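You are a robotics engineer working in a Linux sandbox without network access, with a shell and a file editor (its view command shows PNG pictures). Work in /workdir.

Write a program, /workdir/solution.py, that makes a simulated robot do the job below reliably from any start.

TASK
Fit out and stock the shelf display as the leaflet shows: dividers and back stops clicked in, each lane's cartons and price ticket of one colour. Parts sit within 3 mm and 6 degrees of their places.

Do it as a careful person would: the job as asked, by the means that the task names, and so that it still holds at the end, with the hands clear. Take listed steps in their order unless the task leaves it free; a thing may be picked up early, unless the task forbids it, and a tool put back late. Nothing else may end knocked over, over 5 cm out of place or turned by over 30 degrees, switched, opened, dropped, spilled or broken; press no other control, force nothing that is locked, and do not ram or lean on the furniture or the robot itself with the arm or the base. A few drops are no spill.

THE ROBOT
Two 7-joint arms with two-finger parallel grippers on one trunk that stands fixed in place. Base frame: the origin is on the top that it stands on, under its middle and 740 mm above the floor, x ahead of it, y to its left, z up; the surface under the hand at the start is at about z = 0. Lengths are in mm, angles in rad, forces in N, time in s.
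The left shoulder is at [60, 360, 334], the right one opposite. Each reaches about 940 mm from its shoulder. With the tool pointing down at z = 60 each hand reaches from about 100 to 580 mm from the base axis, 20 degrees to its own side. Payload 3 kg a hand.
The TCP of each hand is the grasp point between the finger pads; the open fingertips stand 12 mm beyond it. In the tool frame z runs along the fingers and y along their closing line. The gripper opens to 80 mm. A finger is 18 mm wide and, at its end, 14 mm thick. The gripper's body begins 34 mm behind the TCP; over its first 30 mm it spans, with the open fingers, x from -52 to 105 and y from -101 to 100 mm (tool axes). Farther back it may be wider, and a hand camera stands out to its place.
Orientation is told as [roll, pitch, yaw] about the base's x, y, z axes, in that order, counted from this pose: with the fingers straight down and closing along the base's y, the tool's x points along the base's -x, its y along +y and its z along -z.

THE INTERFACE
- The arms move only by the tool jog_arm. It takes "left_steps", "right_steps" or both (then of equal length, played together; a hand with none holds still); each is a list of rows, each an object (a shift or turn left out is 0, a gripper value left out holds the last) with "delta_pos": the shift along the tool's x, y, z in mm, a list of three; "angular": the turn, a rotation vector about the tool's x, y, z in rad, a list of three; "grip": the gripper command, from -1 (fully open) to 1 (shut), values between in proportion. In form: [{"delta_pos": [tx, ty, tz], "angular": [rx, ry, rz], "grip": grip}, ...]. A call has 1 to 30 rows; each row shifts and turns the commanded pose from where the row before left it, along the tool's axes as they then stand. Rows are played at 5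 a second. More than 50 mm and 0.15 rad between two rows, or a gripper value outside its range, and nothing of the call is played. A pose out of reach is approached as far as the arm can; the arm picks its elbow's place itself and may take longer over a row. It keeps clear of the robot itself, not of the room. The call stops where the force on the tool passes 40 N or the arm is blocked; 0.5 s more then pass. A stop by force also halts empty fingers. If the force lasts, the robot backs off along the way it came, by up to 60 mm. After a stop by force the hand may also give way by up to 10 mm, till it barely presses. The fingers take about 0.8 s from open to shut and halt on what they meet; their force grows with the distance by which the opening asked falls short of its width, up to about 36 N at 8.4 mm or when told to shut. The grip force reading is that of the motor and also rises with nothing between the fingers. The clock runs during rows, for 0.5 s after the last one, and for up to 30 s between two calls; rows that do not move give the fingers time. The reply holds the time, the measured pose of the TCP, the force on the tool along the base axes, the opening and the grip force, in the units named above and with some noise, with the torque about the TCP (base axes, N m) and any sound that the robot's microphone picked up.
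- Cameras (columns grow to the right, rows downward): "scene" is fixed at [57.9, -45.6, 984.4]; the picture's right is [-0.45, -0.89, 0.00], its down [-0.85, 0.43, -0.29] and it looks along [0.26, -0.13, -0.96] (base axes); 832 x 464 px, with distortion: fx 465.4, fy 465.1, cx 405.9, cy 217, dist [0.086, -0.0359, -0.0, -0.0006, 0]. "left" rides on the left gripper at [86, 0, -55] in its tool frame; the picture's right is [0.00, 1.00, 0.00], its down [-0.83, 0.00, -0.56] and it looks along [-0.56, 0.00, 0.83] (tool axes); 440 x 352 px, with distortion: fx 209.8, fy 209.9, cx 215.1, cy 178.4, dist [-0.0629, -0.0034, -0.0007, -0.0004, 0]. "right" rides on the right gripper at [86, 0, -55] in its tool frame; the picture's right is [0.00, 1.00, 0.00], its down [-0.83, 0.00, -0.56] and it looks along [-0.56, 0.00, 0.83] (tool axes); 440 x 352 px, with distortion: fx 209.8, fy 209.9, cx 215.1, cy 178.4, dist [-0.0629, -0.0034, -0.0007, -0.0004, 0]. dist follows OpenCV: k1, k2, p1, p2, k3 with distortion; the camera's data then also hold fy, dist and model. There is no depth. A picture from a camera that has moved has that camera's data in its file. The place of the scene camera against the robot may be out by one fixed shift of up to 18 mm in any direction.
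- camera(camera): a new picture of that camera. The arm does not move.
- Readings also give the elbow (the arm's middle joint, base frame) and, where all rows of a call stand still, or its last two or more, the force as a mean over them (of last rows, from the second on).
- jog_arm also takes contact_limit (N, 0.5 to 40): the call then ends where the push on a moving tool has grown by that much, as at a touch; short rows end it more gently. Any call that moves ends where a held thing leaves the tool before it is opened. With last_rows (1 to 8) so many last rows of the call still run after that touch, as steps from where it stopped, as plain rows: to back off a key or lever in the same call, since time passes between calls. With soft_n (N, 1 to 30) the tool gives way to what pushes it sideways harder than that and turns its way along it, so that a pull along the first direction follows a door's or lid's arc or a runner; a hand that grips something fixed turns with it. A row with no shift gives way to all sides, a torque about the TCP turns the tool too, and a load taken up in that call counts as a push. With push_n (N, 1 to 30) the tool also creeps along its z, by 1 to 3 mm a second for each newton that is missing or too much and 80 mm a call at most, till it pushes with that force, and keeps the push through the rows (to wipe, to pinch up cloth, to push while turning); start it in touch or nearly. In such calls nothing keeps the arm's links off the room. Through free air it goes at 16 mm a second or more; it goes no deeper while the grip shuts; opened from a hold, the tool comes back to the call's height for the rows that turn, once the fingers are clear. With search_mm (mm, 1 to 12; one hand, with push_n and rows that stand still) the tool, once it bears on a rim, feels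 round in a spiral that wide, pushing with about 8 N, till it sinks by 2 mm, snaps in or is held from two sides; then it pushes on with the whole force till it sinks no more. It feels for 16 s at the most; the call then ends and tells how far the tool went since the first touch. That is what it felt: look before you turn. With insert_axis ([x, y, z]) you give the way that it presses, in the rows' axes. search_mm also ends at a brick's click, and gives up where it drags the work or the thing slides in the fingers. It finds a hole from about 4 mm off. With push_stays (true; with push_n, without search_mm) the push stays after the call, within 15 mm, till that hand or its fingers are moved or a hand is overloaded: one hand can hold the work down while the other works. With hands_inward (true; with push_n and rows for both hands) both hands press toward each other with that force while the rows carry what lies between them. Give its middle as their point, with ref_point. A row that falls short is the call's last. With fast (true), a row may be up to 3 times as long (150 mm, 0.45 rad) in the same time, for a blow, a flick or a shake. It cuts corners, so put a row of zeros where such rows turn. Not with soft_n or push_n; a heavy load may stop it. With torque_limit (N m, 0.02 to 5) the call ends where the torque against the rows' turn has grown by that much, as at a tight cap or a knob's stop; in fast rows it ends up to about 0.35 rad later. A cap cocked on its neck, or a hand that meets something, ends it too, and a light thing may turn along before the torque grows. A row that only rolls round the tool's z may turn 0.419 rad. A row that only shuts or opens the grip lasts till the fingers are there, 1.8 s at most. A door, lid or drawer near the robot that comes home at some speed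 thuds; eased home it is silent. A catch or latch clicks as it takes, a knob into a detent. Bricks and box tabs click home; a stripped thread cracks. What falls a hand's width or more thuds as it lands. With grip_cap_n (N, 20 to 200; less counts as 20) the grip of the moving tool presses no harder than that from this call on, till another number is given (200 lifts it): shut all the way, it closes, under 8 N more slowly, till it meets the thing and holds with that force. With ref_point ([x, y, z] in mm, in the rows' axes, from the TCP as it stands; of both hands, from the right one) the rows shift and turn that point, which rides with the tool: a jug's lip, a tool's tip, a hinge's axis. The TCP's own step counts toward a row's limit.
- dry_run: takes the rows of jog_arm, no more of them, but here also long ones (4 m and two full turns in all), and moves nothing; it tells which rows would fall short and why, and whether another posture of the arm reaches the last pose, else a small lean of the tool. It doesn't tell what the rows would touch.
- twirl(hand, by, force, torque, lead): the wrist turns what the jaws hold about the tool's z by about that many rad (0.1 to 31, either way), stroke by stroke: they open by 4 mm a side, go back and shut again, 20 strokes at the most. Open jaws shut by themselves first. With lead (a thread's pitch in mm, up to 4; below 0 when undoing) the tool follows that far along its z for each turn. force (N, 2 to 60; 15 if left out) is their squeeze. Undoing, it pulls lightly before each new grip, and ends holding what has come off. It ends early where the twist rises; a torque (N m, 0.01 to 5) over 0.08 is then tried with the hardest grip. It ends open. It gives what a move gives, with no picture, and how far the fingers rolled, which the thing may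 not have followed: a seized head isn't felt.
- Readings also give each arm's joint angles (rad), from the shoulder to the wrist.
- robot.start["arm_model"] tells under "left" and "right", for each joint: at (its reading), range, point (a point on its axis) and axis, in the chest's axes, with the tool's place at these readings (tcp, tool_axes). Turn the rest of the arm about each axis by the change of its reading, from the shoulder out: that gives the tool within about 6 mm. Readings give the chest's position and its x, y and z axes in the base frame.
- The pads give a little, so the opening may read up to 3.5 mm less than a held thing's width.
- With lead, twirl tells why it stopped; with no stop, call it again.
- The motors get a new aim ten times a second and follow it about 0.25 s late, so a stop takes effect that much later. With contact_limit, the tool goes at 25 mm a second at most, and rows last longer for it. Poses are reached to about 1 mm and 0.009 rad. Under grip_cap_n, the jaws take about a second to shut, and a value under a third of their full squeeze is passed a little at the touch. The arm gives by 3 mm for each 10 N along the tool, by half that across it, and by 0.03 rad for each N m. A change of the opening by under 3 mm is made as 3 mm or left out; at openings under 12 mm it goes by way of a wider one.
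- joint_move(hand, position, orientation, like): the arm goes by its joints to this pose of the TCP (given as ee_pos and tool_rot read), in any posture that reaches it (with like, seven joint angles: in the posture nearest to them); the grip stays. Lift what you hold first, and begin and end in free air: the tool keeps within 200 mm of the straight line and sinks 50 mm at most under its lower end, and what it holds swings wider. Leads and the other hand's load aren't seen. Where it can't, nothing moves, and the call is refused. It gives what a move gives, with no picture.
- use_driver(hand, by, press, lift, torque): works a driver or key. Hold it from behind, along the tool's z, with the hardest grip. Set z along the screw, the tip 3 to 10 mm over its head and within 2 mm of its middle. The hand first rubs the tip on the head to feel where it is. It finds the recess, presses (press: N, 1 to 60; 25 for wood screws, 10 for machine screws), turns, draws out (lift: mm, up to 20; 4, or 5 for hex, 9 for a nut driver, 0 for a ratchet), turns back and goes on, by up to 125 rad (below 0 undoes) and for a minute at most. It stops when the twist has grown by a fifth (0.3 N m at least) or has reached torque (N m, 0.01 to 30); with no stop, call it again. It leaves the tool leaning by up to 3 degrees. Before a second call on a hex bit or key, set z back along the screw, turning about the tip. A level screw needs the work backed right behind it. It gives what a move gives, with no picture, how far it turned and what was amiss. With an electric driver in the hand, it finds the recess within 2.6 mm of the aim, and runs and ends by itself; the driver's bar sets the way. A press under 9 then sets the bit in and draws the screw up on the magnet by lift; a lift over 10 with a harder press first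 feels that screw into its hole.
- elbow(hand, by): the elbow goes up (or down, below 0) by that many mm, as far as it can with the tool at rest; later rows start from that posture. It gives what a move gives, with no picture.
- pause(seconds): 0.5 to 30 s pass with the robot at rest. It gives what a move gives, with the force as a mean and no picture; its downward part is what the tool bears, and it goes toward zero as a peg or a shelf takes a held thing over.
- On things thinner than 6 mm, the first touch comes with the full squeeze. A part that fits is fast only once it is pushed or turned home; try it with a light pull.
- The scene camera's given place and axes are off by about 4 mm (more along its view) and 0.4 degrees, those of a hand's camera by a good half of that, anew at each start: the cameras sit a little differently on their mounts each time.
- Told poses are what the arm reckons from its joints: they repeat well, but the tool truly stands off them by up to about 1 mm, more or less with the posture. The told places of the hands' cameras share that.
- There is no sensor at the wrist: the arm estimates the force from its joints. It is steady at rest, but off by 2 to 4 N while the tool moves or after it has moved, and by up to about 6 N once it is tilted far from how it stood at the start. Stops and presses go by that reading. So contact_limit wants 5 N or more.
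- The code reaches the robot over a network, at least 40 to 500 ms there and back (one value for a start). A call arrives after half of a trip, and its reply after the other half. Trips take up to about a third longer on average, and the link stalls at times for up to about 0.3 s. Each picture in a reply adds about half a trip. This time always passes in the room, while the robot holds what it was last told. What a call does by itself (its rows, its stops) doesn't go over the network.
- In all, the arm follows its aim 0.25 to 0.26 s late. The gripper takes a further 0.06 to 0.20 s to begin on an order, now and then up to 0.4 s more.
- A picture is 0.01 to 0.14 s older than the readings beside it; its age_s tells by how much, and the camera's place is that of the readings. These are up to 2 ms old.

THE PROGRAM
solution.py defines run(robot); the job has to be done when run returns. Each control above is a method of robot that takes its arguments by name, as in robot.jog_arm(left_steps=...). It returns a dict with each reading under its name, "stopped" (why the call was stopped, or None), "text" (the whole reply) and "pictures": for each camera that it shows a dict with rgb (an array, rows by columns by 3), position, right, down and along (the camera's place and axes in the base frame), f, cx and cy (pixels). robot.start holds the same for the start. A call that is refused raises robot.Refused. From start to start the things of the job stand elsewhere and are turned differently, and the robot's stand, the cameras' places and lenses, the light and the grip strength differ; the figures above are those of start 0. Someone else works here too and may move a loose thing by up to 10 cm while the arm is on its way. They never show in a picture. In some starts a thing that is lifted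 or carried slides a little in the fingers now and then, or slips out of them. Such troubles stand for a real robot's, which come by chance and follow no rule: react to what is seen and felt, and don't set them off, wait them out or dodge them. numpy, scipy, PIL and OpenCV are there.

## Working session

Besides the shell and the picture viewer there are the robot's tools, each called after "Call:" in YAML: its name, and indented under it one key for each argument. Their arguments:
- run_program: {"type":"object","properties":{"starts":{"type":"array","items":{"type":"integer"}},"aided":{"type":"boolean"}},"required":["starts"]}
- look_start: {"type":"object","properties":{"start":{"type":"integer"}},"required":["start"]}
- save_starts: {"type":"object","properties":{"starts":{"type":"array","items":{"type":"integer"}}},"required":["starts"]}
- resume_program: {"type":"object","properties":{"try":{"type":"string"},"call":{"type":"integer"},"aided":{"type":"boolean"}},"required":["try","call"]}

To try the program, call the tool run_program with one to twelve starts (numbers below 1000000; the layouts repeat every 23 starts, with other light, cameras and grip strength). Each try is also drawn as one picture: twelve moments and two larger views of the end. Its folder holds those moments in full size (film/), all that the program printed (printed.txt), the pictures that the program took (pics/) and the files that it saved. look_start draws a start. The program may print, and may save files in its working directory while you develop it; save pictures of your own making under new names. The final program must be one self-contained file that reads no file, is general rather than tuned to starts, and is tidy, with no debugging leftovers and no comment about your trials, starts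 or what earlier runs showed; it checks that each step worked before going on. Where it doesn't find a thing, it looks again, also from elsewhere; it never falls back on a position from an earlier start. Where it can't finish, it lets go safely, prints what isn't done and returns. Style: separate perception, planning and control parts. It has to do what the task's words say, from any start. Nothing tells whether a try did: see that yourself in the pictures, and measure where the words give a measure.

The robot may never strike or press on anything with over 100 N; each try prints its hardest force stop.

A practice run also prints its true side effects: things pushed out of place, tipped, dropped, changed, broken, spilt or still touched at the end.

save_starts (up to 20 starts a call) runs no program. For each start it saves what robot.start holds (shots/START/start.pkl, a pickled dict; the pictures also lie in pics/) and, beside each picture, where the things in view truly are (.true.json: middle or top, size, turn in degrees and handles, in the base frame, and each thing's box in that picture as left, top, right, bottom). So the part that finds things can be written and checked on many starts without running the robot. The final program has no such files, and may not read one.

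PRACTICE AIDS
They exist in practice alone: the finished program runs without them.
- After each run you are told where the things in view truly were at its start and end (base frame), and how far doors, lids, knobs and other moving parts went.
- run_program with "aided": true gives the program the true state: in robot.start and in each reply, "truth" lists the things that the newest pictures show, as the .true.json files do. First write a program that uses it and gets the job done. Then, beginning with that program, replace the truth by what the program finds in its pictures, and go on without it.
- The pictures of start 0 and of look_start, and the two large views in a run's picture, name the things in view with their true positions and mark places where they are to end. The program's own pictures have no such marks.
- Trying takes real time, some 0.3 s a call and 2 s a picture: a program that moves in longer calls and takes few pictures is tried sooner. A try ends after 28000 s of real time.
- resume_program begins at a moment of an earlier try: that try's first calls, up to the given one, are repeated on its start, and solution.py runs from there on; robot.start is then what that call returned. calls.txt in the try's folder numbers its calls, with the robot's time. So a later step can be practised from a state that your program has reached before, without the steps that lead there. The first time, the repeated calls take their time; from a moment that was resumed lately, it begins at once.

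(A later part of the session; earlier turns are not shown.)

Call:
run_program:
  starts: [23,24,25,26,29,32,34,36,40,45]
  aided: true

```text
start 23: the program ran to its end; ended at 2237 s after 1028 calls; force stops 0; side effects: none; picture: runs/038_start23/film.png
truly, at the start (base frame, mm): display base middle [256.0, -172.0, 14.0], turned -176.0 degrees; front fence middle [263.0, -327.0, 27.0], turned -90.0 degrees; price ticket middle [215.0, -402.0, 23.0], turned -90.0 degrees; descaler carton middle [422.0, -501.0, 40.0], turned 96.0 degrees; descaler carton middle [535.0, -321.0, 40.0], turned -102.0 degrees; front fence middle [263.0, -402.0, 27.0], turned -90.0 degrees; price ticket middle [215.0, -477.0, 23.0], turned -90.0 degrees; drain cleaner carton middle [428.0, -224.0, 40.0], turned 7.0 degrees; drain cleaner carton middle [201.0, -559.0, 40.0], turned -70.0 degrees; front fence middle [263.0, -477.0, 27.0], turned -90.0 degrees; price ticket middle [215.0, -327.0, 23.0], turned -90.0 degrees; cistern block carton middle [454.0, -392.0, 40.0], turned -86.0 degrees; cistern block carton middle [468.0, -310.0, 40.0], turned -168.0 degrees; display header middle [448.0, 77.0, 71.0], turned -104.0 degrees; lane divider middle [314.0, 180.0, 33.0], turned -104.0 degrees; lane divider middle [303.0, 136.0, 33.0], turned -104.0 degrees
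truly, at the end (base frame, mm): display base middle [255.0, -172.0, 14.0], turned -176.0 degrees; front fence middle [318.0, -105.0, 26.0], turned 4.0 degrees; price ticket middle [316.0, -90.0, 21.0], turned 4.0 degrees; descaler carton middle [321.0, -164.0, 47.0], turned -176.0 degrees; descaler carton middle [319.0, -127.0, 47.0], turned 4.0 degrees; front fence middle [251.0, -108.0, 26.0], turned 4.0 degrees; price ticket middle [249.0, -83.0, 22.0], turned 4.0 degrees; drain cleaner carton middle [255.0, -170.0, 47.0], turned -176.0 degrees; drain cleaner carton middle [252.0, -132.0, 47.0], turned 4.0 degrees; front fence middle [186.0, -112.0, 26.0], turned 4.0 degrees; price ticket middle [183.0, -88.0, 22.0], turned 4.0 degrees; cistern block carton middle [186.0, -135.0, 47.0], turned 4.0 degrees; cistern block carton middle [188.0, -174.0, 47.0], turned 4.0 degrees; display header middle [261.0, -257.0, 70.0], turned -176.0 degrees; lane divider middle [354.0, -165.0, 32.0], turned -176.0 degrees; lane divider middle [288.0, -169.0, 32.0], turned -176.0 degrees
real 3177 cpu 593 sim 2237 calls 1026 setbacks 10 open 1 mem 304

start 24: the program ran to its end; ended at 1886 s after 959 calls; force stops 0; side effects: none; picture: runs/038_start24/film.png
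truly, at the start (base frame, mm): display base middle [350.0, -154.0, 14.0], turned 178.0 degrees; front fence middle [242.0, -364.0, 27.0], turned -102.0 degrees; price ticket middle [180.0, -428.0, 23.0], turned -102.0 degrees; descaler carton middle [466.0, -528.0, 40.0], turned 89.0 degrees; descaler carton middle [469.0, -419.0, 40.0], turned -93.0 degrees; front fence middle [227.0, -438.0, 27.0], turned -102.0 degrees; price ticket middle [165.0, -502.0, 23.0], turned -102.0 degrees; drain cleaner carton middle [384.0, -327.0, 40.0], turned -78.0 degrees; drain cleaner carton middle [401.0, -476.0, 40.0], turned -140.0 degrees; front fence middle [212.0, -511.0, 27.0], turned -102.0 degrees; price ticket middle [194.0, -355.0, 23.0], turned -102.0 degrees; cistern block carton middle [405.0, -402.0, 40.0], turned -90.0 degrees; cistern block carton middle [449.0, -301.0, 40.0], turned -85.0 degrees; display header middle [445.0, 100.0, 71.0], turned -93.0 degrees; lane divider middle [294.0, 178.0, 33.0], turned -93.0 degrees; lane divider middle [291.0, 132.0, 33.0], turned -93.0 degrees
truly, at the end (base frame, mm): display base middle [350.0, -153.0, 14.0], turned 178.0 degrees; front fence middle [418.0, -91.0, 26.0], turned -2.0 degrees; price ticket middle [419.0, -67.0, 22.0], turned -2.0 degrees; descaler carton middle [416.0, -153.0, 47.0], turned 179.0 degrees; descaler carton middle [417.0, -116.0, 47.0], turned -1.0 degrees; front fence middle [352.0, -89.0, 26.0], turned 179.0 degrees; price ticket middle [351.0, -72.0, 22.0], turned -2.0 degrees; drain cleaner carton middle [351.0, -112.0, 47.0], turned 178.0 degrees; drain cleaner carton middle [350.0, -151.0, 47.0], turned -2.0 degrees; front fence middle [286.0, -87.0, 26.0], turned 178.0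 degrees; price ticket middle [286.0, -63.0, 22.0], turned -2.0 degrees; cistern block carton middle [285.0, -112.0, 47.0], turned -1.0 degrees; cistern block carton middle [284.0, -149.0, 47.0], turned -2.0 degrees; display header middle [347.0, -241.0, 70.0], turned 178.0 degrees; lane divider middle [449.0, -156.0, 32.0], turned 178.0 degrees; lane divider middle [383.0, -154.0, 32.0], turned 178.0 degrees
real 2772 cpu 432 sim 1886 calls 953 setbacks 4 open 1 mem 278

start 25: the program ran to its end; ended at 1642 s after 827 calls; force stops 0; side effects: none; picture: runs/038_start25/film.png
truly, at the start (base frame, mm): display base middle [305.0, -140.0, 14.0], turned -90.0 degrees; front fence middle [258.0, -311.0, 27.0], turned -92.0 degrees; price ticket middle [207.0, -384.0, 23.0], turned -92.0 degrees; descaler carton middle [191.0, -566.0, 40.0], turned 161.0 degrees; descaler carton middle [551.0, -387.0, 40.0], turned -96.0 degrees; front fence middle [255.0, -386.0, 27.0], turned -92.0 degrees; price ticket middle [204.0, -459.0, 23.0], turned -92.0 degrees; drain cleaner carton middle [103.0, -233.0, 40.0], turned 90.0 degrees; drain cleaner carton middle [538.0, -499.0, 40.0], turned -13.0 degrees; front fence middle [252.0, -461.0, 27.0], turned -92.0 degrees; price ticket middle [210.0, -310.0, 23.0], turned -92.0 degrees; cistern block carton middle [404.0, -384.0, 40.0], turned -172.0 degrees; cistern block carton middle [441.0, -315.0, 40.0], turned 176.0 degrees; display header middle [386.0, 161.0, 71.0], turned -87.0 degrees; lane divider middle [230.0, 176.0, 33.0], turned -87.0 degrees; lane divider middle [233.0, 130.0, 33.0], turned -87.0 degrees
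truly, at the end (base frame, mm): display base middle [304.0, -140.0, 14.0], turned -90.0 degrees; descaler carton middle [265.0, -74.0, 47.0], turned 91.0 degrees; descaler carton middle [301.0, -75.0, 47.0], turned 90.0 degrees; price ticket middle [216.0, -141.0, 22.0], turned 90.0 degrees; drain cleaner carton middle [264.0, -141.0, 47.0], turned -90.0 degrees; drain cleaner carton middle [301.0, -140.0, 47.0], turned 90.0 degrees; cistern block carton middle [302.0, -206.0, 47.0], turned 90.0 degrees; cistern block carton middle [265.0, -206.0, 47.0], turned -89.0 degrees; display header middle [390.0, -140.0, 70.0], turned -90.0 degrees; lane divider middle [304.0, -41.0, 32.0], turned -90.0 degrees; lane divider middle [304.0, -107.0, 32.0], turned -90.0 degrees; lane divider middle [304.0, -239.0, 32.0], turned -90.0 degrees; lane divider middle [304.0, -173.0, 32.0], turned -90.0 degrees; back stop middle [338.0, -140.0, 36.0], turned -90.0 degrees; back stop middle [338.0, -74.0, 36.0], turned -90.0 degrees; back stop middle [338.0, -206.0, 36.0], turned -90.0 degrees
real 2368 cpu 307 sim 1642 calls 824 setbacks 0 open 0 mem 268

start 26: the program ran to its end; ended at 2154 s after 943 calls; force stops 0; side effects: none; picture: runs/038_start26/film.png
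truly, at the start (base frame, mm): display base middle [328.0, -41.0, 14.0], turned -19.0 degrees; front fence middle [222.0, -231.0, 27.0], turned -87.0 degrees; price ticket middle [178.0, -308.0, 23.0], turned -87.0 degrees; descaler carton middle [547.0, -380.0, 40.0], turned -105.0 degrees; descaler carton middle [525.0, -303.0, 40.0], turned -62.0 degrees; front fence middle [226.0, -306.0, 27.0], turned -87.0 degrees; drain cleaner carton middle [128.0, -53.0, 40.0], turned 53.0 degrees; drain cleaner carton middle [261.0, -516.0, 40.0], turned -4.0 degrees; front fence middle [230.0, -381.0, 27.0], turned -87.0 degrees; price ticket middle [174.0, -233.0, 23.0], turned -87.0 degrees; cistern block carton middle [410.0, -320.0, 40.0], turned -120.0 degrees; cistern block carton middle [402.0, -239.0, 40.0], turned -75.0 degrees; display header middle [428.0, 253.0, 71.0], turned -85.0 degrees; lane divider middle [267.0, 307.0, 33.0], turned -85.0 degrees; lane divider middle [271.0, 262.0, 33.0], turned -85.0 degrees; lane divider middle [276.0, 216.0, 33.0], turned -85.0 degrees
truly, at the end (base frame, mm): display base middle [311.0, -51.0, 14.0], turned -19.0 degrees; front fence middle [229.0, -89.0, 26.0], turned -19.0 degrees; price ticket middle [220.0, -112.0, 22.0], turned 161.0 degrees; descaler carton middle [236.0, -67.0, 47.0], turned 161.0 degrees; descaler carton middle [249.0, -33.0, 47.0], turned 161.0 degrees; price ticket middle [283.0, -134.0, 22.0], turned 161.0 degrees; drain cleaner carton middle [310.0, -53.0, 47.0], turned -19.0 degrees; drain cleaner carton middle [298.0, -88.0, 47.0], turned -20.0 degrees; cistern block carton middle [373.0, -74.0, 47.0], turned 161.0 degrees; cistern block carton middle [361.0, -109.0, 47.0],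 turned 161.0 degrees; display header middle [340.0, 32.0, 70.0], turned 161.0 degrees; lane divider middle [218.0, -19.0, 32.0], turned -19.0 degrees; lane divider middle [280.0, -40.0, 32.0], turned -19.0 degrees; lane divider middle [342.0, -62.0, 32.0], turned -19.0 degrees; lane divider middle [405.0, -83.0, 32.0], turned -19.0 degrees; back stop middle [322.0, -19.0, 36.0], turned -19.0 degrees
real 2915 cpu 383 sim 2153 calls 940 setbacks 4 open 1 mem 267

start 29: the program ran to its end; ended at 2140 s after 937 calls; force stops 0; side effects: none; picture: runs/038_start29/film.png
truly, at the start (base frame, mm): display base middle [305.0, -140.0, 14.0], turned -90.0 degrees; front fence middle [266.0, -314.0, 27.0], turned -87.0 degrees; price ticket middle [222.0, -391.0, 23.0], turned -87.0 degrees; descaler carton middle [551.0, -402.0, 40.0], turned -69.0 degrees; front fence middle [270.0, -389.0, 27.0], turned -87.0 degrees; price ticket middle [225.0, -466.0, 23.0], turned -87.0 degrees; drain cleaner carton middle [460.0, -273.0, 40.0], turned -88.0 degrees; drain cleaner carton middle [453.0, -591.0, 40.0], turned 147.0 degrees; front fence middle [273.0, -463.0, 27.0], turned -87.0 degrees; price ticket middle [218.0, -316.0, 23.0], turned -87.0 degrees; cistern block carton middle [465.0, -366.0, 40.0], turned -108.0 degrees; cistern block carton middle [461.0, -148.0, 40.0], turned 168.0 degrees; display header middle [390.0, 154.0, 71.0], turned -92.0 degrees; lane divider middle [238.0, 229.0, 33.0], turned -92.0 degrees; lane divider middle [236.0, 183.0, 33.0], turned -92.0 degrees; lane divider middle [234.0, 137.0, 33.0], turned -92.0 degrees
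truly, at the end (base frame, mm): display base middle [304.0, -140.0, 14.0], turned -90.0 degrees; front fence middle [240.0, -74.0, 26.0], turned -90.0 degrees; price ticket middle [216.0, -74.0, 22.0], turned 90.0 degrees; descaler carton middle [263.0, -74.0, 47.0], turned 90.0 degrees; descaler carton middle [303.0, -74.0, 47.0], turned 90.0 degrees; front fence middle [240.0, -206.0, 26.0], turned -90.0 degrees; price ticket middle [216.0, -141.0, 22.0], turned 90.0 degrees; drain cleaner carton middle [302.0, -138.0, 47.0], turned 91.0 degrees; drain cleaner carton middle [263.0, -140.0, 47.0], turned 90.0 degrees; front fence middle [241.0, -140.0, 26.0], turned 90.0 degrees; price ticket middle [217.0, -206.0, 22.0], turned -90.0 degrees; cistern block carton middle [303.0, -206.0, 47.0], turned 91.0 degrees; cistern block carton middle [266.0, -206.0, 47.0], turned -90.0 degrees; display header middle [390.0, -140.0, 70.0], turned -90.0 degrees; lane divider middle [304.0, -41.0, 32.0], turned -90.0 degrees; lane divider middle [304.0, -107.0, 32.0], turned -90.0 degrees
real 3104 cpu 561 sim 2140 calls 934 setbacks 4 open 0 mem 540

start 32: the program ran to its end; ended at 2156 s after 905 calls; force stops 0; side effects: none; picture: runs/038_start32/film.png
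truly, at the start (base frame, mm): display base middle [305.0, -340.0, 14.0], turned -90.0 degrees; front fence middle [156.0, -530.0, 27.0], turned -77.0 degrees; price ticket middle [127.0, -614.0, 23.0], turned -77.0 degrees; descaler carton middle [418.0, -787.0, 40.0], turned -89.0 degrees; descaler carton middle [551.0, -569.0, 40.0], turned -103.0 degrees; front fence middle [173.0, -603.0, 27.0], turned -77.0 degrees; price ticket middle [144.0, -687.0, 23.0], turned -77.0 degrees; drain cleaner carton middle [342.0, -534.0, 40.0], turned -152.0 degrees; drain cleaner carton middle [569.0, -745.0, 40.0], turned -147.0 degrees; front fence middle [191.0, -676.0, 27.0], turned -77.0 degrees; price ticket middle [109.0, -541.0, 23.0], turned -77.0 degrees; cistern block carton middle [482.0, -607.0, 40.0], turned -94.0 degrees; cistern block carton middle [471.0, -514.0, 40.0], turned -145.0 degrees; display header middle [393.0, -43.0, 71.0], turned -90.0 degrees; lane divider middle [238.0, 27.0, 33.0], turned -90.0 degrees; lane divider middle [238.0, -19.0, 33.0], turned -90.0 degrees
truly, at the end (base frame, mm): display base middle [366.0, -303.0, 14.0], turned -85.0 degrees; front fence middle [302.0, -309.0, 26.0], turned 95.0 degrees; price ticket middle [272.0, -245.0, 22.0], turned -85.0 degrees; descaler carton middle [321.0, -241.0, 47.0], turned 95.0 degrees; descaler carton middle [357.0, -237.0, 47.0], turned 95.0 degrees; front fence middle [308.0, -375.0, 26.0], turned -84.0 degrees; price ticket middle [279.0, -311.0, 22.0], turned -85.0 degrees; drain cleaner carton middle [326.0, -306.0, 47.0], turned -84.0 degrees; drain cleaner carton middle [364.0, -304.0, 47.0], turned -85.0 degrees; front fence middle [296.0, -243.0, 26.0], turned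 -84.0 degrees; price ticket middle [284.0, -377.0, 22.0], turned 96.0 degrees; cistern block carton middle [370.0, -369.0, 47.0], turned 95.0 degrees; cistern block carton middle [333.0, -372.0, 47.0], turned 95.0 degrees; display header middle [451.0, -295.0, 70.0], turned -85.0 degrees; lane divider middle [357.0, -205.0, 32.0], turned -85.0 degrees; lane divider middle [363.0, -270.0, 32.0], turned -85.0 degrees
real 2899 cpu 373 sim 2156 calls 901 setbacks 2 open 0 mem 269

start 34: the program ran to its end; ended at 1956 s after 948 calls; force stops 0; side effects: none; picture: runs/038_start34/film.png
truly, at the start (base frame, mm): display base middle [305.0, -140.0, 14.0], turned -90.0 degrees; front fence middle [277.0, -322.0, 27.0], turned -91.0 degrees; price ticket middle [228.0, -396.0, 23.0], turned -91.0 degrees; descaler carton middle [612.0, -508.0, 40.0], turned 17.0 degrees; descaler carton middle [467.0, -395.0, 40.0], turned -76.0 degrees; front fence middle [276.0, -397.0, 27.0], turned -91.0 degrees; price ticket middle [227.0, -471.0, 23.0], turned -91.0 degrees; drain cleaner carton middle [464.0, -75.0, 40.0], turned 23.0 degrees; drain cleaner carton middle [411.0, -586.0, 40.0], turned -124.0 degrees; front fence middle [275.0, -472.0, 27.0], turned -91.0 degrees; price ticket middle [229.0, -321.0, 23.0], turned -91.0 degrees; cistern block carton middle [405.0, -402.0, 40.0], turned -90.0 degrees; cistern block carton middle [474.0, -253.0, 40.0], turned -115.0 degrees; display header middle [323.0, 175.0, 71.0], turned -71.0 degrees; lane divider middle [154.0, 191.0, 33.0], turned -71.0 degrees; lane divider middle [168.0, 147.0, 33.0], turned -71.0 degrees
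truly, at the end (base frame, mm): display base middle [305.0, -140.0, 14.0], turned -90.0 degrees; front fence middle [241.0, -74.0, 26.0], turned -90.0 degrees; price ticket middle [216.0, -74.0, 22.0], turned 90.0 degrees; descaler carton middle [303.0, -74.0, 47.0], turned -90.0 degrees; descaler carton middle [266.0, -74.0, 47.0], turned 90.0 degrees; front fence middle [241.0, -207.0, 26.0], turned -90.0 degrees; price ticket middle [217.0, -141.0, 22.0], turned 91.0 degrees; drain cleaner carton middle [302.0, -140.0, 47.0], turned -90.0 degrees; drain cleaner carton middle [264.0, -140.0, 47.0], turned 90.0 degrees; front fence middle [241.0, -140.0, 26.0], turned 90.0 degrees; price ticket middle [217.0, -207.0, 22.0], turned 91.0 degrees; cistern block carton middle [302.0, -206.0, 47.0], turned 90.0 degrees; cistern block carton middle [265.0, -206.0, 47.0], turned 90.0 degrees; display header middle [393.0, -140.0, 70.0], turned -90.0 degrees; lane divider middle [305.0, -239.0, 32.0], turned -90.0 degrees; lane divider middle [305.0, -173.0, 32.0], turned -90.0 degrees
real 2796 cpu 399 sim 1955 calls 945 setbacks 1 open 0 mem 686

start 36: the program ran to its end; ended at 1604 s after 814 calls; force stops 0; side effects: none; picture: runs/038_start36/film.png
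truly, at the start (base frame, mm): display base middle [246.0, -144.0, 14.0], turned 168.0 degrees; front fence middle [254.0, -340.0, 27.0], turned -87.0 degrees; price ticket middle [210.0, -418.0, 23.0], turned -87.0 degrees; descaler carton middle [313.0, -586.0, 40.0], turned 123.0 degrees; descaler carton middle [593.0, -335.0, 40.0], turned -75.0 degrees; front fence middle [258.0, -415.0, 27.0], turned -87.0 degrees; price ticket middle [214.0, -493.0, 23.0], turned -87.0 degrees; drain cleaner carton middle [459.0, -229.0, 40.0], turned -52.0 degrees; drain cleaner carton middle [438.0, -500.0, 40.0], turned -24.0 degrees; front fence middle [262.0, -490.0, 27.0], turned -87.0 degrees; price ticket middle [206.0, -343.0, 23.0], turned -87.0 degrees; cistern block carton middle [505.0, -397.0, 40.0], turned -56.0 degrees; cistern block carton middle [468.0, -128.0, 40.0], turned 132.0 degrees; display header middle [363.0, 103.0, 71.0], turned -110.0 degrees; lane divider middle [242.0, 222.0, 33.0], turned -110.0 degrees; lane divider middle [226.0, 179.0, 33.0], turned -110.0 degrees
truly, at the end (base frame, mm): display base middle [245.0, -144.0, 14.0], turned 168.0 degrees; front fence middle [323.0, -95.0, 26.0], turned -12.0 degrees; price ticket middle [329.0, -72.0, 22.0], turned -12.0 degrees; descaler carton middle [310.0, -155.0, 47.0], turned 168.0 degrees; descaler carton middle [317.0, -120.0, 47.0], turned -12.0 degrees; front fence middle [194.0, -67.0, 26.0], turned -12.0 degrees; price ticket middle [264.0, -58.0, 22.0], turned -12.0 degrees; drain cleaner carton middle [245.0, -141.0, 47.0], turned -11.0 degrees; drain cleaner carton middle [253.0, -108.0, 47.0], turned -12.0 degrees; front fence middle [258.0, -81.0, 26.0], turned 168.0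 degrees; price ticket middle [199.0, -44.0, 22.0], turned -12.0 degrees; cistern block carton middle [188.0, -92.0, 47.0], turned -12.0 degrees; cistern block carton middle [181.0, -128.0, 47.0], turned 169.0 degrees; display header middle [227.0, -228.0, 70.0], turned 168.0 degrees; lane divider middle [148.0, -123.0, 32.0], turned 168.0 degrees; lane divider middle [342.0, -165.0, 32.0], turned 168.0 degrees
real 2533 cpu 389 sim 1604 calls 811 setbacks 0 open 0 mem 268

start 40: the program ran to its end; ended at 1592 s after 785 calls; force stops 0; side effects: none; picture: runs/038_start40/film.png
truly, at the start (base frame, mm): display base middle [295.0, -324.0, 14.0], turned -12.0 degrees; front fence middle [209.0, -514.0, 27.0], turned -106.0 degrees; price ticket middle [141.0, -572.0, 23.0], turned -106.0 degrees; descaler carton middle [617.0, -747.0, 40.0], turned -150.0 degrees; descaler carton middle [561.0, -581.0, 40.0], turned -61.0 degrees; front fence middle [188.0, -586.0, 27.0], turned -106.0 degrees; price ticket middle [121.0, -644.0, 23.0], turned -106.0 degrees; drain cleaner carton middle [364.0, -525.0, 40.0], turned -68.0 degrees; drain cleaner carton middle [444.0, -729.0, 40.0], turned -21.0 degrees; front fence middle [167.0, -658.0, 27.0], turned -106.0 degrees; price ticket middle [162.0, -500.0, 23.0], turned -106.0 degrees; cistern block carton middle [370.0, -665.0, 40.0], turned -61.0 degrees; cistern block carton middle [425.0, -577.0, 40.0], turned -95.0 degrees; display header middle [464.0, -56.0, 71.0], turned -86.0 degrees; lane divider middle [305.0, 3.0, 33.0], turned -86.0 degrees; lane divider middle [308.0, -43.0, 33.0], turned -86.0 degrees
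truly, at the end (base frame, mm): display base middle [354.0, -298.0, 14.0], turned -7.0 degrees; price ticket middle [278.0, -378.0, 22.0], turned 173.0 degrees; descaler carton middle [284.0, -329.0, 47.0], turned 173.0 degrees; descaler carton middle [288.0, -292.0, 47.0], turned 173.0 degrees; price ticket middle [343.0, -385.0, 22.0], turned 173.0 degrees; drain cleaner carton middle [353.0, -300.0, 47.0], turned -6.0 degrees; drain cleaner carton middle [348.0, -337.0, 47.0], turned 174.0 degrees; price ticket middle [410.0, -393.0, 22.0], turned 174.0 degrees; cistern block carton middle [420.0, -308.0, 47.0], turned 173.0 degrees; cistern block carton middle [415.0, -344.0, 47.0], turned 173.0 degrees; display header middle [364.0, -212.0, 70.0], turned -7.0 degrees; lane divider middle [255.0, -286.0, 32.0], turned -7.0 degrees; lane divider middle [321.0, -294.0, 32.0], turned -7.0 degrees; lane divider middle [386.0, -302.0, 32.0], turned -7.0 degrees; lane divider middle [452.0, -309.0, 32.0], turned -7.0 degrees; back stop middle [358.0, -264.0, 36.0], turned -6.0 degrees
real 2376 cpu 321 sim 1592 calls 783 setbacks 1 open 0 mem 269

start 45: the program ran to its end; ended at 1524 s after 832 calls; force stops 0; side effects: none; picture: runs/038_start45/film.png
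truly, at the start (base frame, mm): display base middle [305.0, -40.0, 14.0], turned -90.0 degrees; front fence middle [217.0, -211.0, 27.0], turned -90.0 degrees; price ticket middle [169.0, -286.0, 23.0], turned -90.0 degrees; descaler carton middle [560.0, -306.0, 40.0], turned -90.0 degrees; descaler carton middle [369.0, -204.0, 40.0], turned -78.0 degrees; front fence middle [217.0, -286.0, 27.0], turned -90.0 degrees; price ticket middle [168.0, -361.0, 23.0], turned -90.0 degrees; drain cleaner carton middle [161.0, 7.0, 40.0], turned 122.0 degrees; drain cleaner carton middle [470.0, -411.0, 40.0], turned 166.0 degrees; front fence middle [216.0, -361.0, 27.0], turned -90.0 degrees; price ticket middle [169.0, -211.0, 23.0], turned -90.0 degrees; cistern block carton middle [400.0, -342.0, 40.0], turned -110.0 degrees; cistern block carton middle [492.0, -236.0, 40.0], turned -93.0 degrees; display header middle [384.0, 254.0, 71.0], turned -85.0 degrees; lane divider middle [223.0, 309.0, 33.0], turned -85.0 degrees; lane divider middle [227.0, 263.0, 33.0], turned -85.0 degrees
truly, at the end (base frame, mm): display base middle [305.0, -40.0, 14.0], turned -90.0 degrees; front fence middle [241.0, 26.0, 26.0], turned 90.0 degrees; price ticket middle [216.0, 26.0, 22.0], turned 90.0 degrees; descaler carton middle [303.0, 27.0, 47.0], turned 91.0 degrees; descaler carton middle [265.0, 26.0, 47.0], turned 91.0 degrees; front fence middle [240.0, -106.0, 26.0], turned 90.0 degrees; price ticket middle [217.0, -40.0, 22.0], turned 90.0 degrees; drain cleaner carton middle [265.0, -40.0, 47.0], turned -90.0 degrees; drain cleaner carton middle [302.0, -40.0, 47.0], turned -90.0 degrees; front fence middle [241.0, -40.0, 26.0], turned 90.0 degrees; price ticket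 middle [217.0, -106.0, 22.0], turned -90.0 degrees; cistern block carton middle [265.0, -106.0, 47.0], turned 90.0 degrees; cistern block carton middle [302.0, -106.0, 47.0], turned 91.0 degrees; display header middle [390.0, -40.0, 70.0], turned -90.0 degrees; lane divider middle [305.0, 59.0, 32.0], turned -90.0 degrees; lane divider middle [305.0, -7.0, 32.0], turned -90.0 degrees
real 2243 cpu 275 sim 1524 calls 829 setbacks 1 open 0 mem 268
```

```bash
cd /workdir; for s in 23 24 26 29 32 34 40 45; do echo "== $s"; dev/sb.sh 38 $s 24 | cut -c1-150; done
```

```text
== 23

137 ! divider needs another way down
168 ! back stop slipped out of the fingers
183 = back stop [292 -372 33 -127 90] 
220 CARRY back stop [292 -372 33 -127 90] HO
236 ! left arm was stopped (left hand): the held thing left the tool
236 ! back stop slipped out of the fingers
247 = back stop [474 -49 17 -91 90] 
247 CARRY back stop [474 -49 17 -91 90] HO
308 CARRY back stop [296 -546 17 172 90] HO
319 ! fingers missed the back stop
332 = back stop [298 -552 16 170 78] 
332 = orange carton [202 -559 0 110 0] T [-1 0 0] -0 0/0
332 = green carton [456 -391 0 94 0] T [-2 -1 0] -1 0/0
375 CARRY back stop [491 -568 17 90 90] HO
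512 ! fence needs another way down x2
843 ! right hand was stopped on its way down
843 ! blue ticket slipped out of the fingers
853 = blue ticket [313 -74 13 -176 75] T [1 -0 3] 0 58/76
910 ! orange ticket needs another way down
926 SEARCH []
== 24

92 ! divider is not seen to stand as it was put
102 = divider [382 -151 13 178 4] unseated T [-0 -1 -1] 0 4/4
275 CARRY back stop [256 -437 25 84 90] HO
692 ! orange carton needs another way down
850 ! orange ticket needs another way down
864 ! orange ticket is not seen to stand as it was put
875 = orange ticket [351 -68 8 -1 4] unseated T [-0 -2 -1] -0 1/4
875 SEARCH [] x2
951 = orange ticket [351 -77 8 178 11] T [-0 2 -1] -0 0/11
== 26

766 ! header slipped out of the fingers
774 = header [430 250 8 95 0] T [-0 -0 0] -0 2/0
815 = fence [230 -85 8 -20 9] unseated T [-1 -1 -1] 1 0/9
834 ! fence needs another way down
836 ! left arm was stopped (left hand): the held thing left the tool
836 ! fence slipped out of the fingers
847 = fence [228 -88 7 -18 0] T [0 -0 0] -0 5/0
847 SEARCH []
870 = fence [292 -106 7 160 9] unseated T [-1 -1 -0] 0 0/9
870 = fence [231 -82 8 -19 9] T [-1 -3 -1] 0 5/9
908 SEARCH []
== 29

327 ! fence slipped out of the fingers
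355 = fence [273 -463 8 -87 0] T [0 -0 0] -1 1/0
691 ! left arm was stopped (left hand): the held thing left the tool
691 ! blue ticket slipped out of the fingers
707 = blue ticket [402 -262 10 -85 100] T [0 0 -3] 0 103/100
769 ! orange ticket did not go home
791 CARRY blue ticket [402 -262 10 -85 100] HO
== 32

240 CARRY back stop [254 -690 25 -156 90] HO
480 ! orange carton slipped out of the fingers
489 = orange carton [571 -744 0 -146 0] T [-0 0 0] -0 0/0
714 ! blue ticket is not seen to stand as it was put
== 34

465 ! green carton slipped out of the fingers
478 = green carton [484 -223 25 69 90] T [0 0 -0] 10 90/90
657 CARRY green carton [456 -224 25 69 90] HO
== 40

217 ! back stop is not seen where it was
227 = back stop [235 -590 8 -103 0] 
== 45

227 ! back stop is not seen where it was
248 = back stop [267 -281 8 -91 0] 
```

```bash
cd /workdir && dev/tx.sh 38 24 825 876 | grep -vE "rack|tray|UPDATE|locate5" | cut -c1-200; echo; dev/tx.sh 38 23 820 854 | grep -vE "rack|tray|UPDATE|locate5" | cut -c1-200; echo;  dev/tx.sh 38 26 800 945 | grep -E "review|CHANGED|CARRY|SETB|take|held|shut" | cut -c1-190
```

```text
 837 1577.8 locate3 orange ticket [165.8 -501.4] [0.6 -0 0 0 0 -0.] m0.58 n72 t1.0 v1 | true [-0.7 0 0.] dyaw -1 tilt 0/0
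 837 1577.8 locate3 orange ticket [165.8 -501.4] [0.6 -0 0 0 0 -0.] m0.58 n72 t1.0 v2 | true [-0.7 0 0.] dyaw -1 tilt 0/0
 841 1582.7 shut 47.4 19.7 [2 3 -0.1] 
 845 1592.0 PRINT refused 845 joint_move it found no way there; nothing moved [-0.1 -0.5 0.5 2.5 1.6 0 -1.8]
 850 1599.9 held [-1.3 -0.3 5.6 0.1 1.6 0.] [0.44, 0.66, 0.66, 0.41] | true [-0.4 -3.7 4.2] dyaw -0 tilt 4/2
 850 1599.9 base [0.7 -1.9 0.2 0 0 0.3] m0.63 n1110
 850 1599.9 SETBACK the orange ticket needs another way down
 850 1599.9 RELEAVE [352 -63.8 7 -1.5 0.] right c1.0 w48 o51.2 tip[-0 4 28.] lean12 n2 h140 q[0.6 -0.1 0.3 2.5 -0.1 0.9 -0.6]
 852 1602.3 held [0 -0.2 -0 0.1 0.1 0.] [0.67, 0.67, 0.45, 0.37] | true [-0.6 -3 3.9] dyaw -0 tilt 3/0
 852 1602.3 base [0.1 0.5 0.1 0 0 -0.] m0.58 n1087
 854 1610.3 held [-1.2 -0.2 -1.4 0 -0 0.] [0.49, 0.47, 0.39, 0.39] | true [-1.4 -4.6 3.3] dyaw -0 tilt 3/0
 854 1610.3 base [0 0 0 0 0 0.] m0.44 n30
 857 1613.5 ins [0.5 -0.1 8.8] [2.8 0 -1.6] 
 858 1615.1 ins [0.4 0.6 4.1] [0.9 0.4 -0.5] row 5 (right hand): touch 
 859 1622.0 ins [2.5 -4.1 -3.3] [-0.2 1.4 0.7] {'push_n': 8, 'search_mm': 3} row 10 (right hand): it sank and bears again, or is held from two sides; the commanded pose i
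 860 1623.0 ins [0.9 -2 -3.3] [0.9 -1.3 2.4] 
 864 1626.5 review orange ticket* [351.9 -64.2] [0 0.4 0.3 -11.7 0.1 -0.1] m0.43 n44 t1.0 v1 | true [-1.1 -11.2 0.] dyaw -0 tilt 1/12
 864 1626.5 SETBACK the orange ticket is not seen to stand as it was put
 866 1631.6 LOOK AGAIN [352 -64 22.] []
 875 1646.0 base [-0.2 -0.2 0.9 0 0 -0.1] m0.59 n3461
 875 1646.0 review back stop* [282.9 -184.2] [-0.2 -0.5 0 0 0 1.6] m0.47 n225 t0.8 v3 
 875 1646.0 review back stop* [348.9 -186.] [-0.5 -0.3 0 0 0 -0.1] m0.44 n241 t0.8 v3 
 875 1646.0 review orange carton* [350.9 -112.5] [-0.6 1.7 0 0 0 -0.2] m0.57 n368 t0.8 v3 | true [0.7 -1.2 0.] dyaw -0 tilt 0/0
 875 1646.0 review blue ticket* [418.2 -65.9] [0 -0.2 0 0 0 -0.7] m0.49 n221 t1.0 v3 | true [0.7 -0.9 0.] dyaw 0 tilt 0/0
 875 1646.0 review green ticket* [286.3 -62.2] [0 -0.6 0 0 0 -0.] m0.45 n199 t0.6 v3 | true [-0.3 -0.2 0.] dyaw -0 tilt 0/0
 875 1646.0 review orange ticket* [352.3 -64.1] [-0.7 -4.1 1.3 4.3 0.1 -0.1] m0.67 n238 t-0.3 v3 | true [-0.5 -2.8 -1.3] dyaw -0 tilt 1/4
 875 1646.0 CHANGED orange ticket [351.5 -68.1 8.3 -1.7 4.3] unseated | true [-0.5 -2.8 -1.3] dyaw -0 tilt 1/4
 875 1646.0 SEARCH []

 824 1727.0 base [-0.3 -0.7 -0.5 0 0 0.] m0.61 n4018
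 824 1727.0 review back stop* [323 -199.7] [-0.4 -0.6 0 0 0 -0.9] m0.49 n355 t0.9 v3 
 824 1727.0 review back stop* [191.3 -208.4] [-0 -0.3 0 0 0 -0.4] m0.48 n318 t0.9 v3 
 824 1727.0 CARRY blue ticket [215.4 -400.4 8 -89.5 0.] -> [314.9 -77.9 7 3.8 0.] seat cost 4.5
 take right c2.4 w48 o62.0 tip[0 0 16.] lean40 n2 h140 q[-0.4 -0.5 0.3 2.9 0 1.4 -0.2]
 leave right c0.5 w48 o62.0 tip[0 0 16.] lean40 n2 h140 q[0.8 0.1 0.2 2.4 -0.4 1.3 -0.4]
 830 1756.2 locate3 blue ticket [214.5 -399.9] [0.9 -0.3 0 0 0 -0.4] m0.63 n72 t0.6 v1 | true [0.8 -1.2 0.] dyaw -0 tilt 0/0
 830 1756.2 locate3 blue ticket [214.5 -399.9] [0.3 -0.3 0 0 0 -0.6] m0.63 n144 t0.7 v2 | true [0.8 -1.8 0.] dyaw 0 tilt 0/0
 835 1762.9 shut 47.5 19.9 [0.6 2.8 0.7] 
 842 1774.4 held [0 0.3 0.1 0.1 -0.2 -0.1] [0.77, 0.77, 0.62, 0.38] | true [1.5 -0.3 0.8] dyaw 0 tilt 0/0
 842 1774.4 base [1.7 1 0 0 0 -0.] m0.64 n1280
 843 1777.7 jog [314.1 -70.8 174.1] [-0.3 0.9 1.6] row 5 (right hand): the held thing left the tool; the commanded pose is now the measured one ['heard: thud']
 843 1777.7 SETBACK the right hand was stopped on its way down
 843 1777.7 SETBACK the blue ticket slipped out of the fingers
 845 1780.2 LOOK AGAIN [314 -77 176.] ['blue ticket']
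 853 1793.3 base [-0.8 -0.4 -0.2 0 0 0.] m0.61 n3634
 853 1793.3 review back stop* [322.1 -200.3] [-0.2 0.3 0 0 0 0.3] m0.31 n237 t0.3 v3 
 853 1793.3 review fence* [315.7 -102.5] [0.2 -2 0 0 0 1.5] m0.67 n196 t0.0 v3 | true [0.9 -0.5 0.] dyaw -1 tilt 6/0
 853 1793.3 CHANGED blue ticket [313.8 -74.8 13.8 -176.4 75.8] | true [1.5 -0.7 3.5] dyaw 0 tilt 58/76
 853 1793.3 CARRY green ticket [214.2 -325.6 8 -89.3 0.] -> [182.4 -87.2 7 3.8 0.] seat cost 4.8
 take left c1.4 w48 o62.0 tip[0 0 22.] lean14 n2 h140 q[0.5 1.1 1.2 1.4 -0.7 1.3 -1.4]
 leave left c1.9 w48 o62.0 tip[0 0 22.] lean14 n2 h140 q[0.8 -0.1 0.6 2.7 0.3 0.4 -0.5]

 800 1784.2 review header* [339.7 29.7] [2.4 -3.4 -1.8 -4.3 -0.2 -0.] m0.68 n122 t0.7 v1 | true [-2.1 1.7 2.5] dyaw 0 tilt 3/4
 815 1811.8 review back stop* [260.4 2.] [0.1 -0.1 0 0 0 -0.] m0.44 n413 t0.9 v3 
 815 1811.8 review fence* [228.3 -90.6] [0.2 5.8 1.5 9.5 0.2 -0.9] m0.90 n78 t0.0 v3 | true [-1.4 -1.8 -1.3] dyaw 1 tilt 0/9
 815 1811.8 review green carton* [373.2 -75.7] [-0.4 1 0 0 0 0.9] m0.50 n352 t0.9 v3 | true [-0.1 0.6 0.] dyaw -1 tilt 0/0
 815 1811.8 review orange ticket* [282.8 -134.9] [0.2 -0.1 0 0 0 -0.3] m0.50 n167 t-0.1 v3 | true [0.4 0.7 0.] dyaw 0 tilt 0/0
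 815 1811.8 review header* [339.8 29.5] [0.9 2.3 0.2 -1.5 -0.3 -0.2] m0.62 n429 t0.7 v3 | true [-1.5 -1.1 0.4] dyaw 0 tilt 3/2
 815 1811.8 CHANGED fence [230.3 -85.2 8.5 -20 9.5] unseated | true [-1.4 -1.8 -1.3] dyaw 1 tilt 0/9
 815 1811.8 CARRY fence [230.3 -85.2 8.5 -20 9.5] -> [228.3 -90.6 7 -19.1 0.] seat cost 4.4
 take left c1.0 w44 o51.0 tip[0 -5 30.] lean24 n2 h140 q[1 0.2 0.3 2.1 -0.3 1.2 -0.4]
 828 1848.6 shut 42.8 26.0 [-1.3 -1.5 0.3] 
 834 1859.0 held [-0.8 0.1 2.1 -0 -8.9 0.1] [0.34, 0.6, 0.51, 0.12] | true [0.4 1.5 2.6] dyaw -1 tilt 9/9
 834 1859.0 SETBACK the fence needs another way down
 836 1864.2 SETBACK the left arm was stopped (left hand): the held thing left the tool; the commanded pose is now the measured one
 836 1864.2 SETBACK the fence slipped out of the fingers
 847 1885.4 review back stop* [260.1 2.2] [0 -0.5 0 0 0 -0.1] m0.48 n206 t0.5 v3 
 847 1885.4 CHANGED fence [228.8 -88.4 7 -18.8 0.] | true [0.2 -0.6 0.] dyaw -0 tilt 5/0
 858 1930.5 review back stop* [384.7 -41.] [-0.1 0.2 0 0 0 1.] m0.50 n99 t0.7 v3 
 858 1930.5 review blue ticket* [220 -113.1] [0.2 -0.4 0 0 0 -0.4] m0.47 n222 t0.8 v3 | true [-0 0.6 0.] dyaw 1 tilt 0/0
 858 1930.5 review header* [339.4 29.7] [0.5 -0.3 -1.9 -2.5 0.1 0.2] m0.64 n120 t0.8 v3 | true [-0.7 0.1 2.5] dyaw -0 tilt 3/3
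 870 1969.9 review back stop* [260.4 2.] [0.2 -0.4 0 0 0 -0.5] m0.44 n304 t0.9 v3 
 870 1969.9 review back stop* [385 -41.3] [0 0.2 0 0 0 0.1] m0.43 n380 t0.8 v3 
 870 1969.9 review fence* [290.5 -112.2] [0.4 -6.3 0.6 -9.4 -0.2 -0.1] m0.91 n82 t0.0 v3 | true [-1.2 -1.9 -0.4] dyaw 0 tilt 0/9
 870 1969.9 review header* [339.8 29.4] [-0.2 -0 -0.4 -2.6 0.2 0.1] m0.72 n386 t0.8 v3 | true [-0.8 -0.1 0.9] dyaw 0 tilt 3/3
 870 1969.9 review fence [228.8 -88.2] [0.3 6.4 1.8 9.4 0.1 0.2] m0.91 n51 t0.0 v3 | true [-1.2 -3.7 -1.5] dyaw 0 tilt 5/9
 870 1969.9 CHANGED fence [292.2 -106.2 7.6 160.8 9.4] unseated | true [-1.2 -1.9 -0.4] dyaw 0 tilt 0/9
 870 1969.9 CHANGED fence [231.2 -82.3 8.8 -19.1 9.4] | true [-1.2 -3.7 -1.5] dyaw 0 tilt 5/9
 870 1969.9 CARRY fence [292.2 -106.2 7.6 160.8 9.4] -> [290.5 -112.2 7 160.8 0.] seat cost 4.4
 take left c0.8 w44 o49.0 tip[0 5 30.] lean24 n2 h140 q[0.9 0.3 0.3 2 -0.4 1.2 -0.5]
 883 2007.7 shut 43.2 26.2 [-1.2 -1.3 -0.4] 
 889 2017.6 held [1 -0.1 1.3 0.1 -0.2 -0.] [0.48, 0.54, 0.43, 0.24] | true [-1.2 -2 -1.3] dyaw 1 tilt 6/0
 891 2023.7 held [0 -0 0 0.1 0.1 -0.1] [0.44, 0.49, 0.24, 0.26] | true [-1.5 -2.5 -0.8] dyaw 1 tilt 6/0
 901 2051.2 ins [0.8 -3.2 -0.2] [0.1 -1.2 0.2] {'push_n': 8, 'search_mm': 3} row 10 (left hand): it sank and bears again, or is held from two sides; the commanded pose is
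 906 2058.2 review fence* [291 -112.] [0 0 0 0 0 0.] m0.00 n0 t0.0 v1 | true [-1 0 0.] dyaw 0 tilt 0/0
 922 2093.7 review back stop* [260.1 2.4] [0.1 0.2 0 0 0 0.2] m0.45 n281 t0.9 v3 
 922 2093.7 review blue ticket* [220.2 -112.9] [-0.1 -0.1 0 0 0 -0.8] m0.45 n227 t0.7 v3 | true [-0.3 0.8 0.] dyaw 1 tilt 0/0
 922 2093.7 review header* [339.5 29.9] [0.4 -0.5 -1.7 -2.6 0.1 0.3] m0.64 n140 t0.8 v3 | true [-0.7 0.1 2.3] dyaw -0 tilt 3/3
 938 2135.6 review back stop* [260.4 2.1] [0.1 -0 0 0 0 -0.] m0.47 n413 t0.9 v3 
 938 2135.6 review orange ticket* [282.8 -134.8] [0.2 -0 0 0 0 -0.2] m0.48 n167 t-0.1 v3 | true [0.4 0.7 0.] dyaw 0 tilt 0/0
 938 2135.6 review header* [339.9 29.5] [1 2.2 -0.1 -1.5 -0.2 -0.1] m0.62 n429 t0.7 v3 | true [-1.8 -1 0.6] dyaw 0 tilt 3/2
```

```bash
cd /workdir && cat > /tmp/a.py <<'E'
exec(open('/workdir/dev/load.py').read())
ims=[]
R=Run((38,24))
for c in R.calls(845,876)[:6]: ims.append(cropat(R.view(c),(351,-66,30),r=65,sc=2.2,text=c))
R=Run((38,23))
for c in (R.calls(838,854)+R.calls(926,960))[:6]: ims.append(cropat(R.view(c),(316,-85,25),r=65,sc=2.2,text=c))
R=Run((38,26))
for c in (R.calls(805,815)+R.calls(860,870))[:6]: ims.append(cropat(R.view(c),(229,-89,26),r=65,sc=2.2,text=c))
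save(ims,6)
E
python3 /tmp/a.py
```

```text
(no output)
```

View /tmp/v.png

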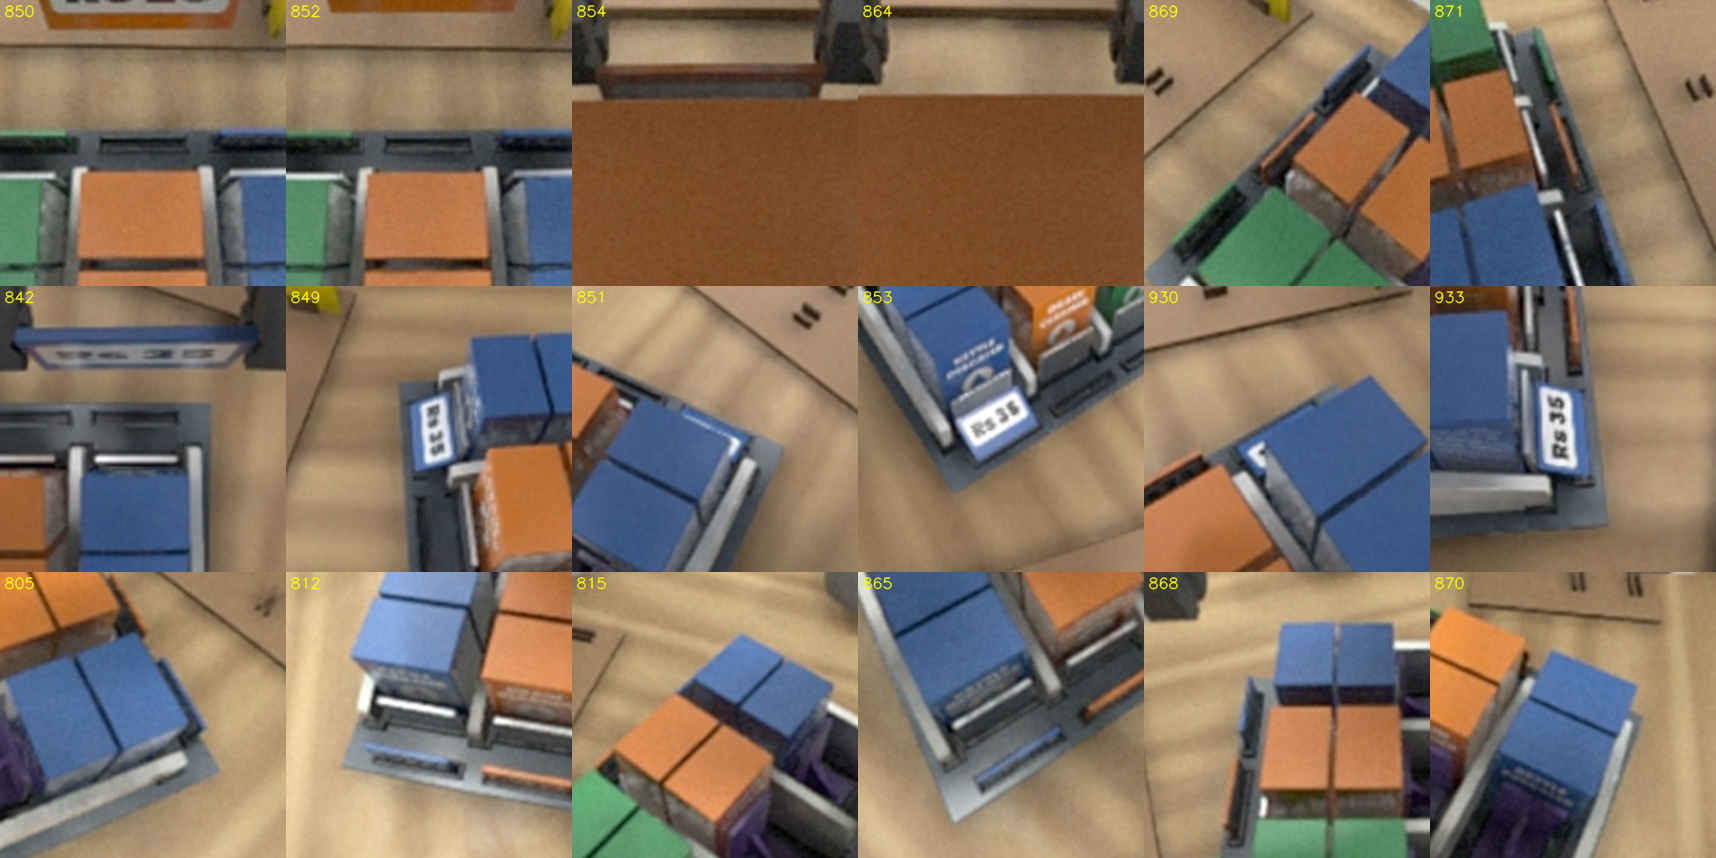

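```bash
cd /workdir; wc -l src/*.py; ls; ls dev; ls runs 2>/dev/null | tail -5
```

```text
   213 src/a_geometry.py
   144 src/b_robot.py
   324 src/c_edges.py
   210 src/d_models.py
   291 src/e_finding.py
   205 src/e_workplace.py
   215 src/e_zwatch.py
   153 src/f_motion.py
   250 src/g_grasps.py
   242 src/g_routes.py
   204 src/g_tasks.py
   105 src/h_rig.py
   140 src/i_arms.py
   322 src/k_handler.py
   132 src/l_job.py
  3150 total
__pycache__
dev
pics
runs
shots
solution.py
src
start0
alarms.py
build.sh
calls.py
cam.py
cases
drop.py
dry.py
embed.py
ev.sh
evalcases.py
expA.py
expB.py
expC.py
feas.py
fing.py
geo.pkl
geo.py
held.py
heldset.py
hook.py
ins.py
jumps.py
k0.py
kin.py
lay
load.py
map.py
mcdrop.py
mcrake.py
mkcases.py
mock.py
p16.py
p17.py
p18.py
p19.py
p20.py
p23.py
p29.py
p33.py
plan.py
plancase.py
probe2.py
probe_lib.py
res.sh
resume.py
sb.sh
sub.py
survey0.py
survey1.py
t1.py
t2.py
t3.py
touch.py
tr.py
trace.py
tx.sh
view.py
why.py
038_start32
038_start34
038_start36
038_start40
038_start45
```

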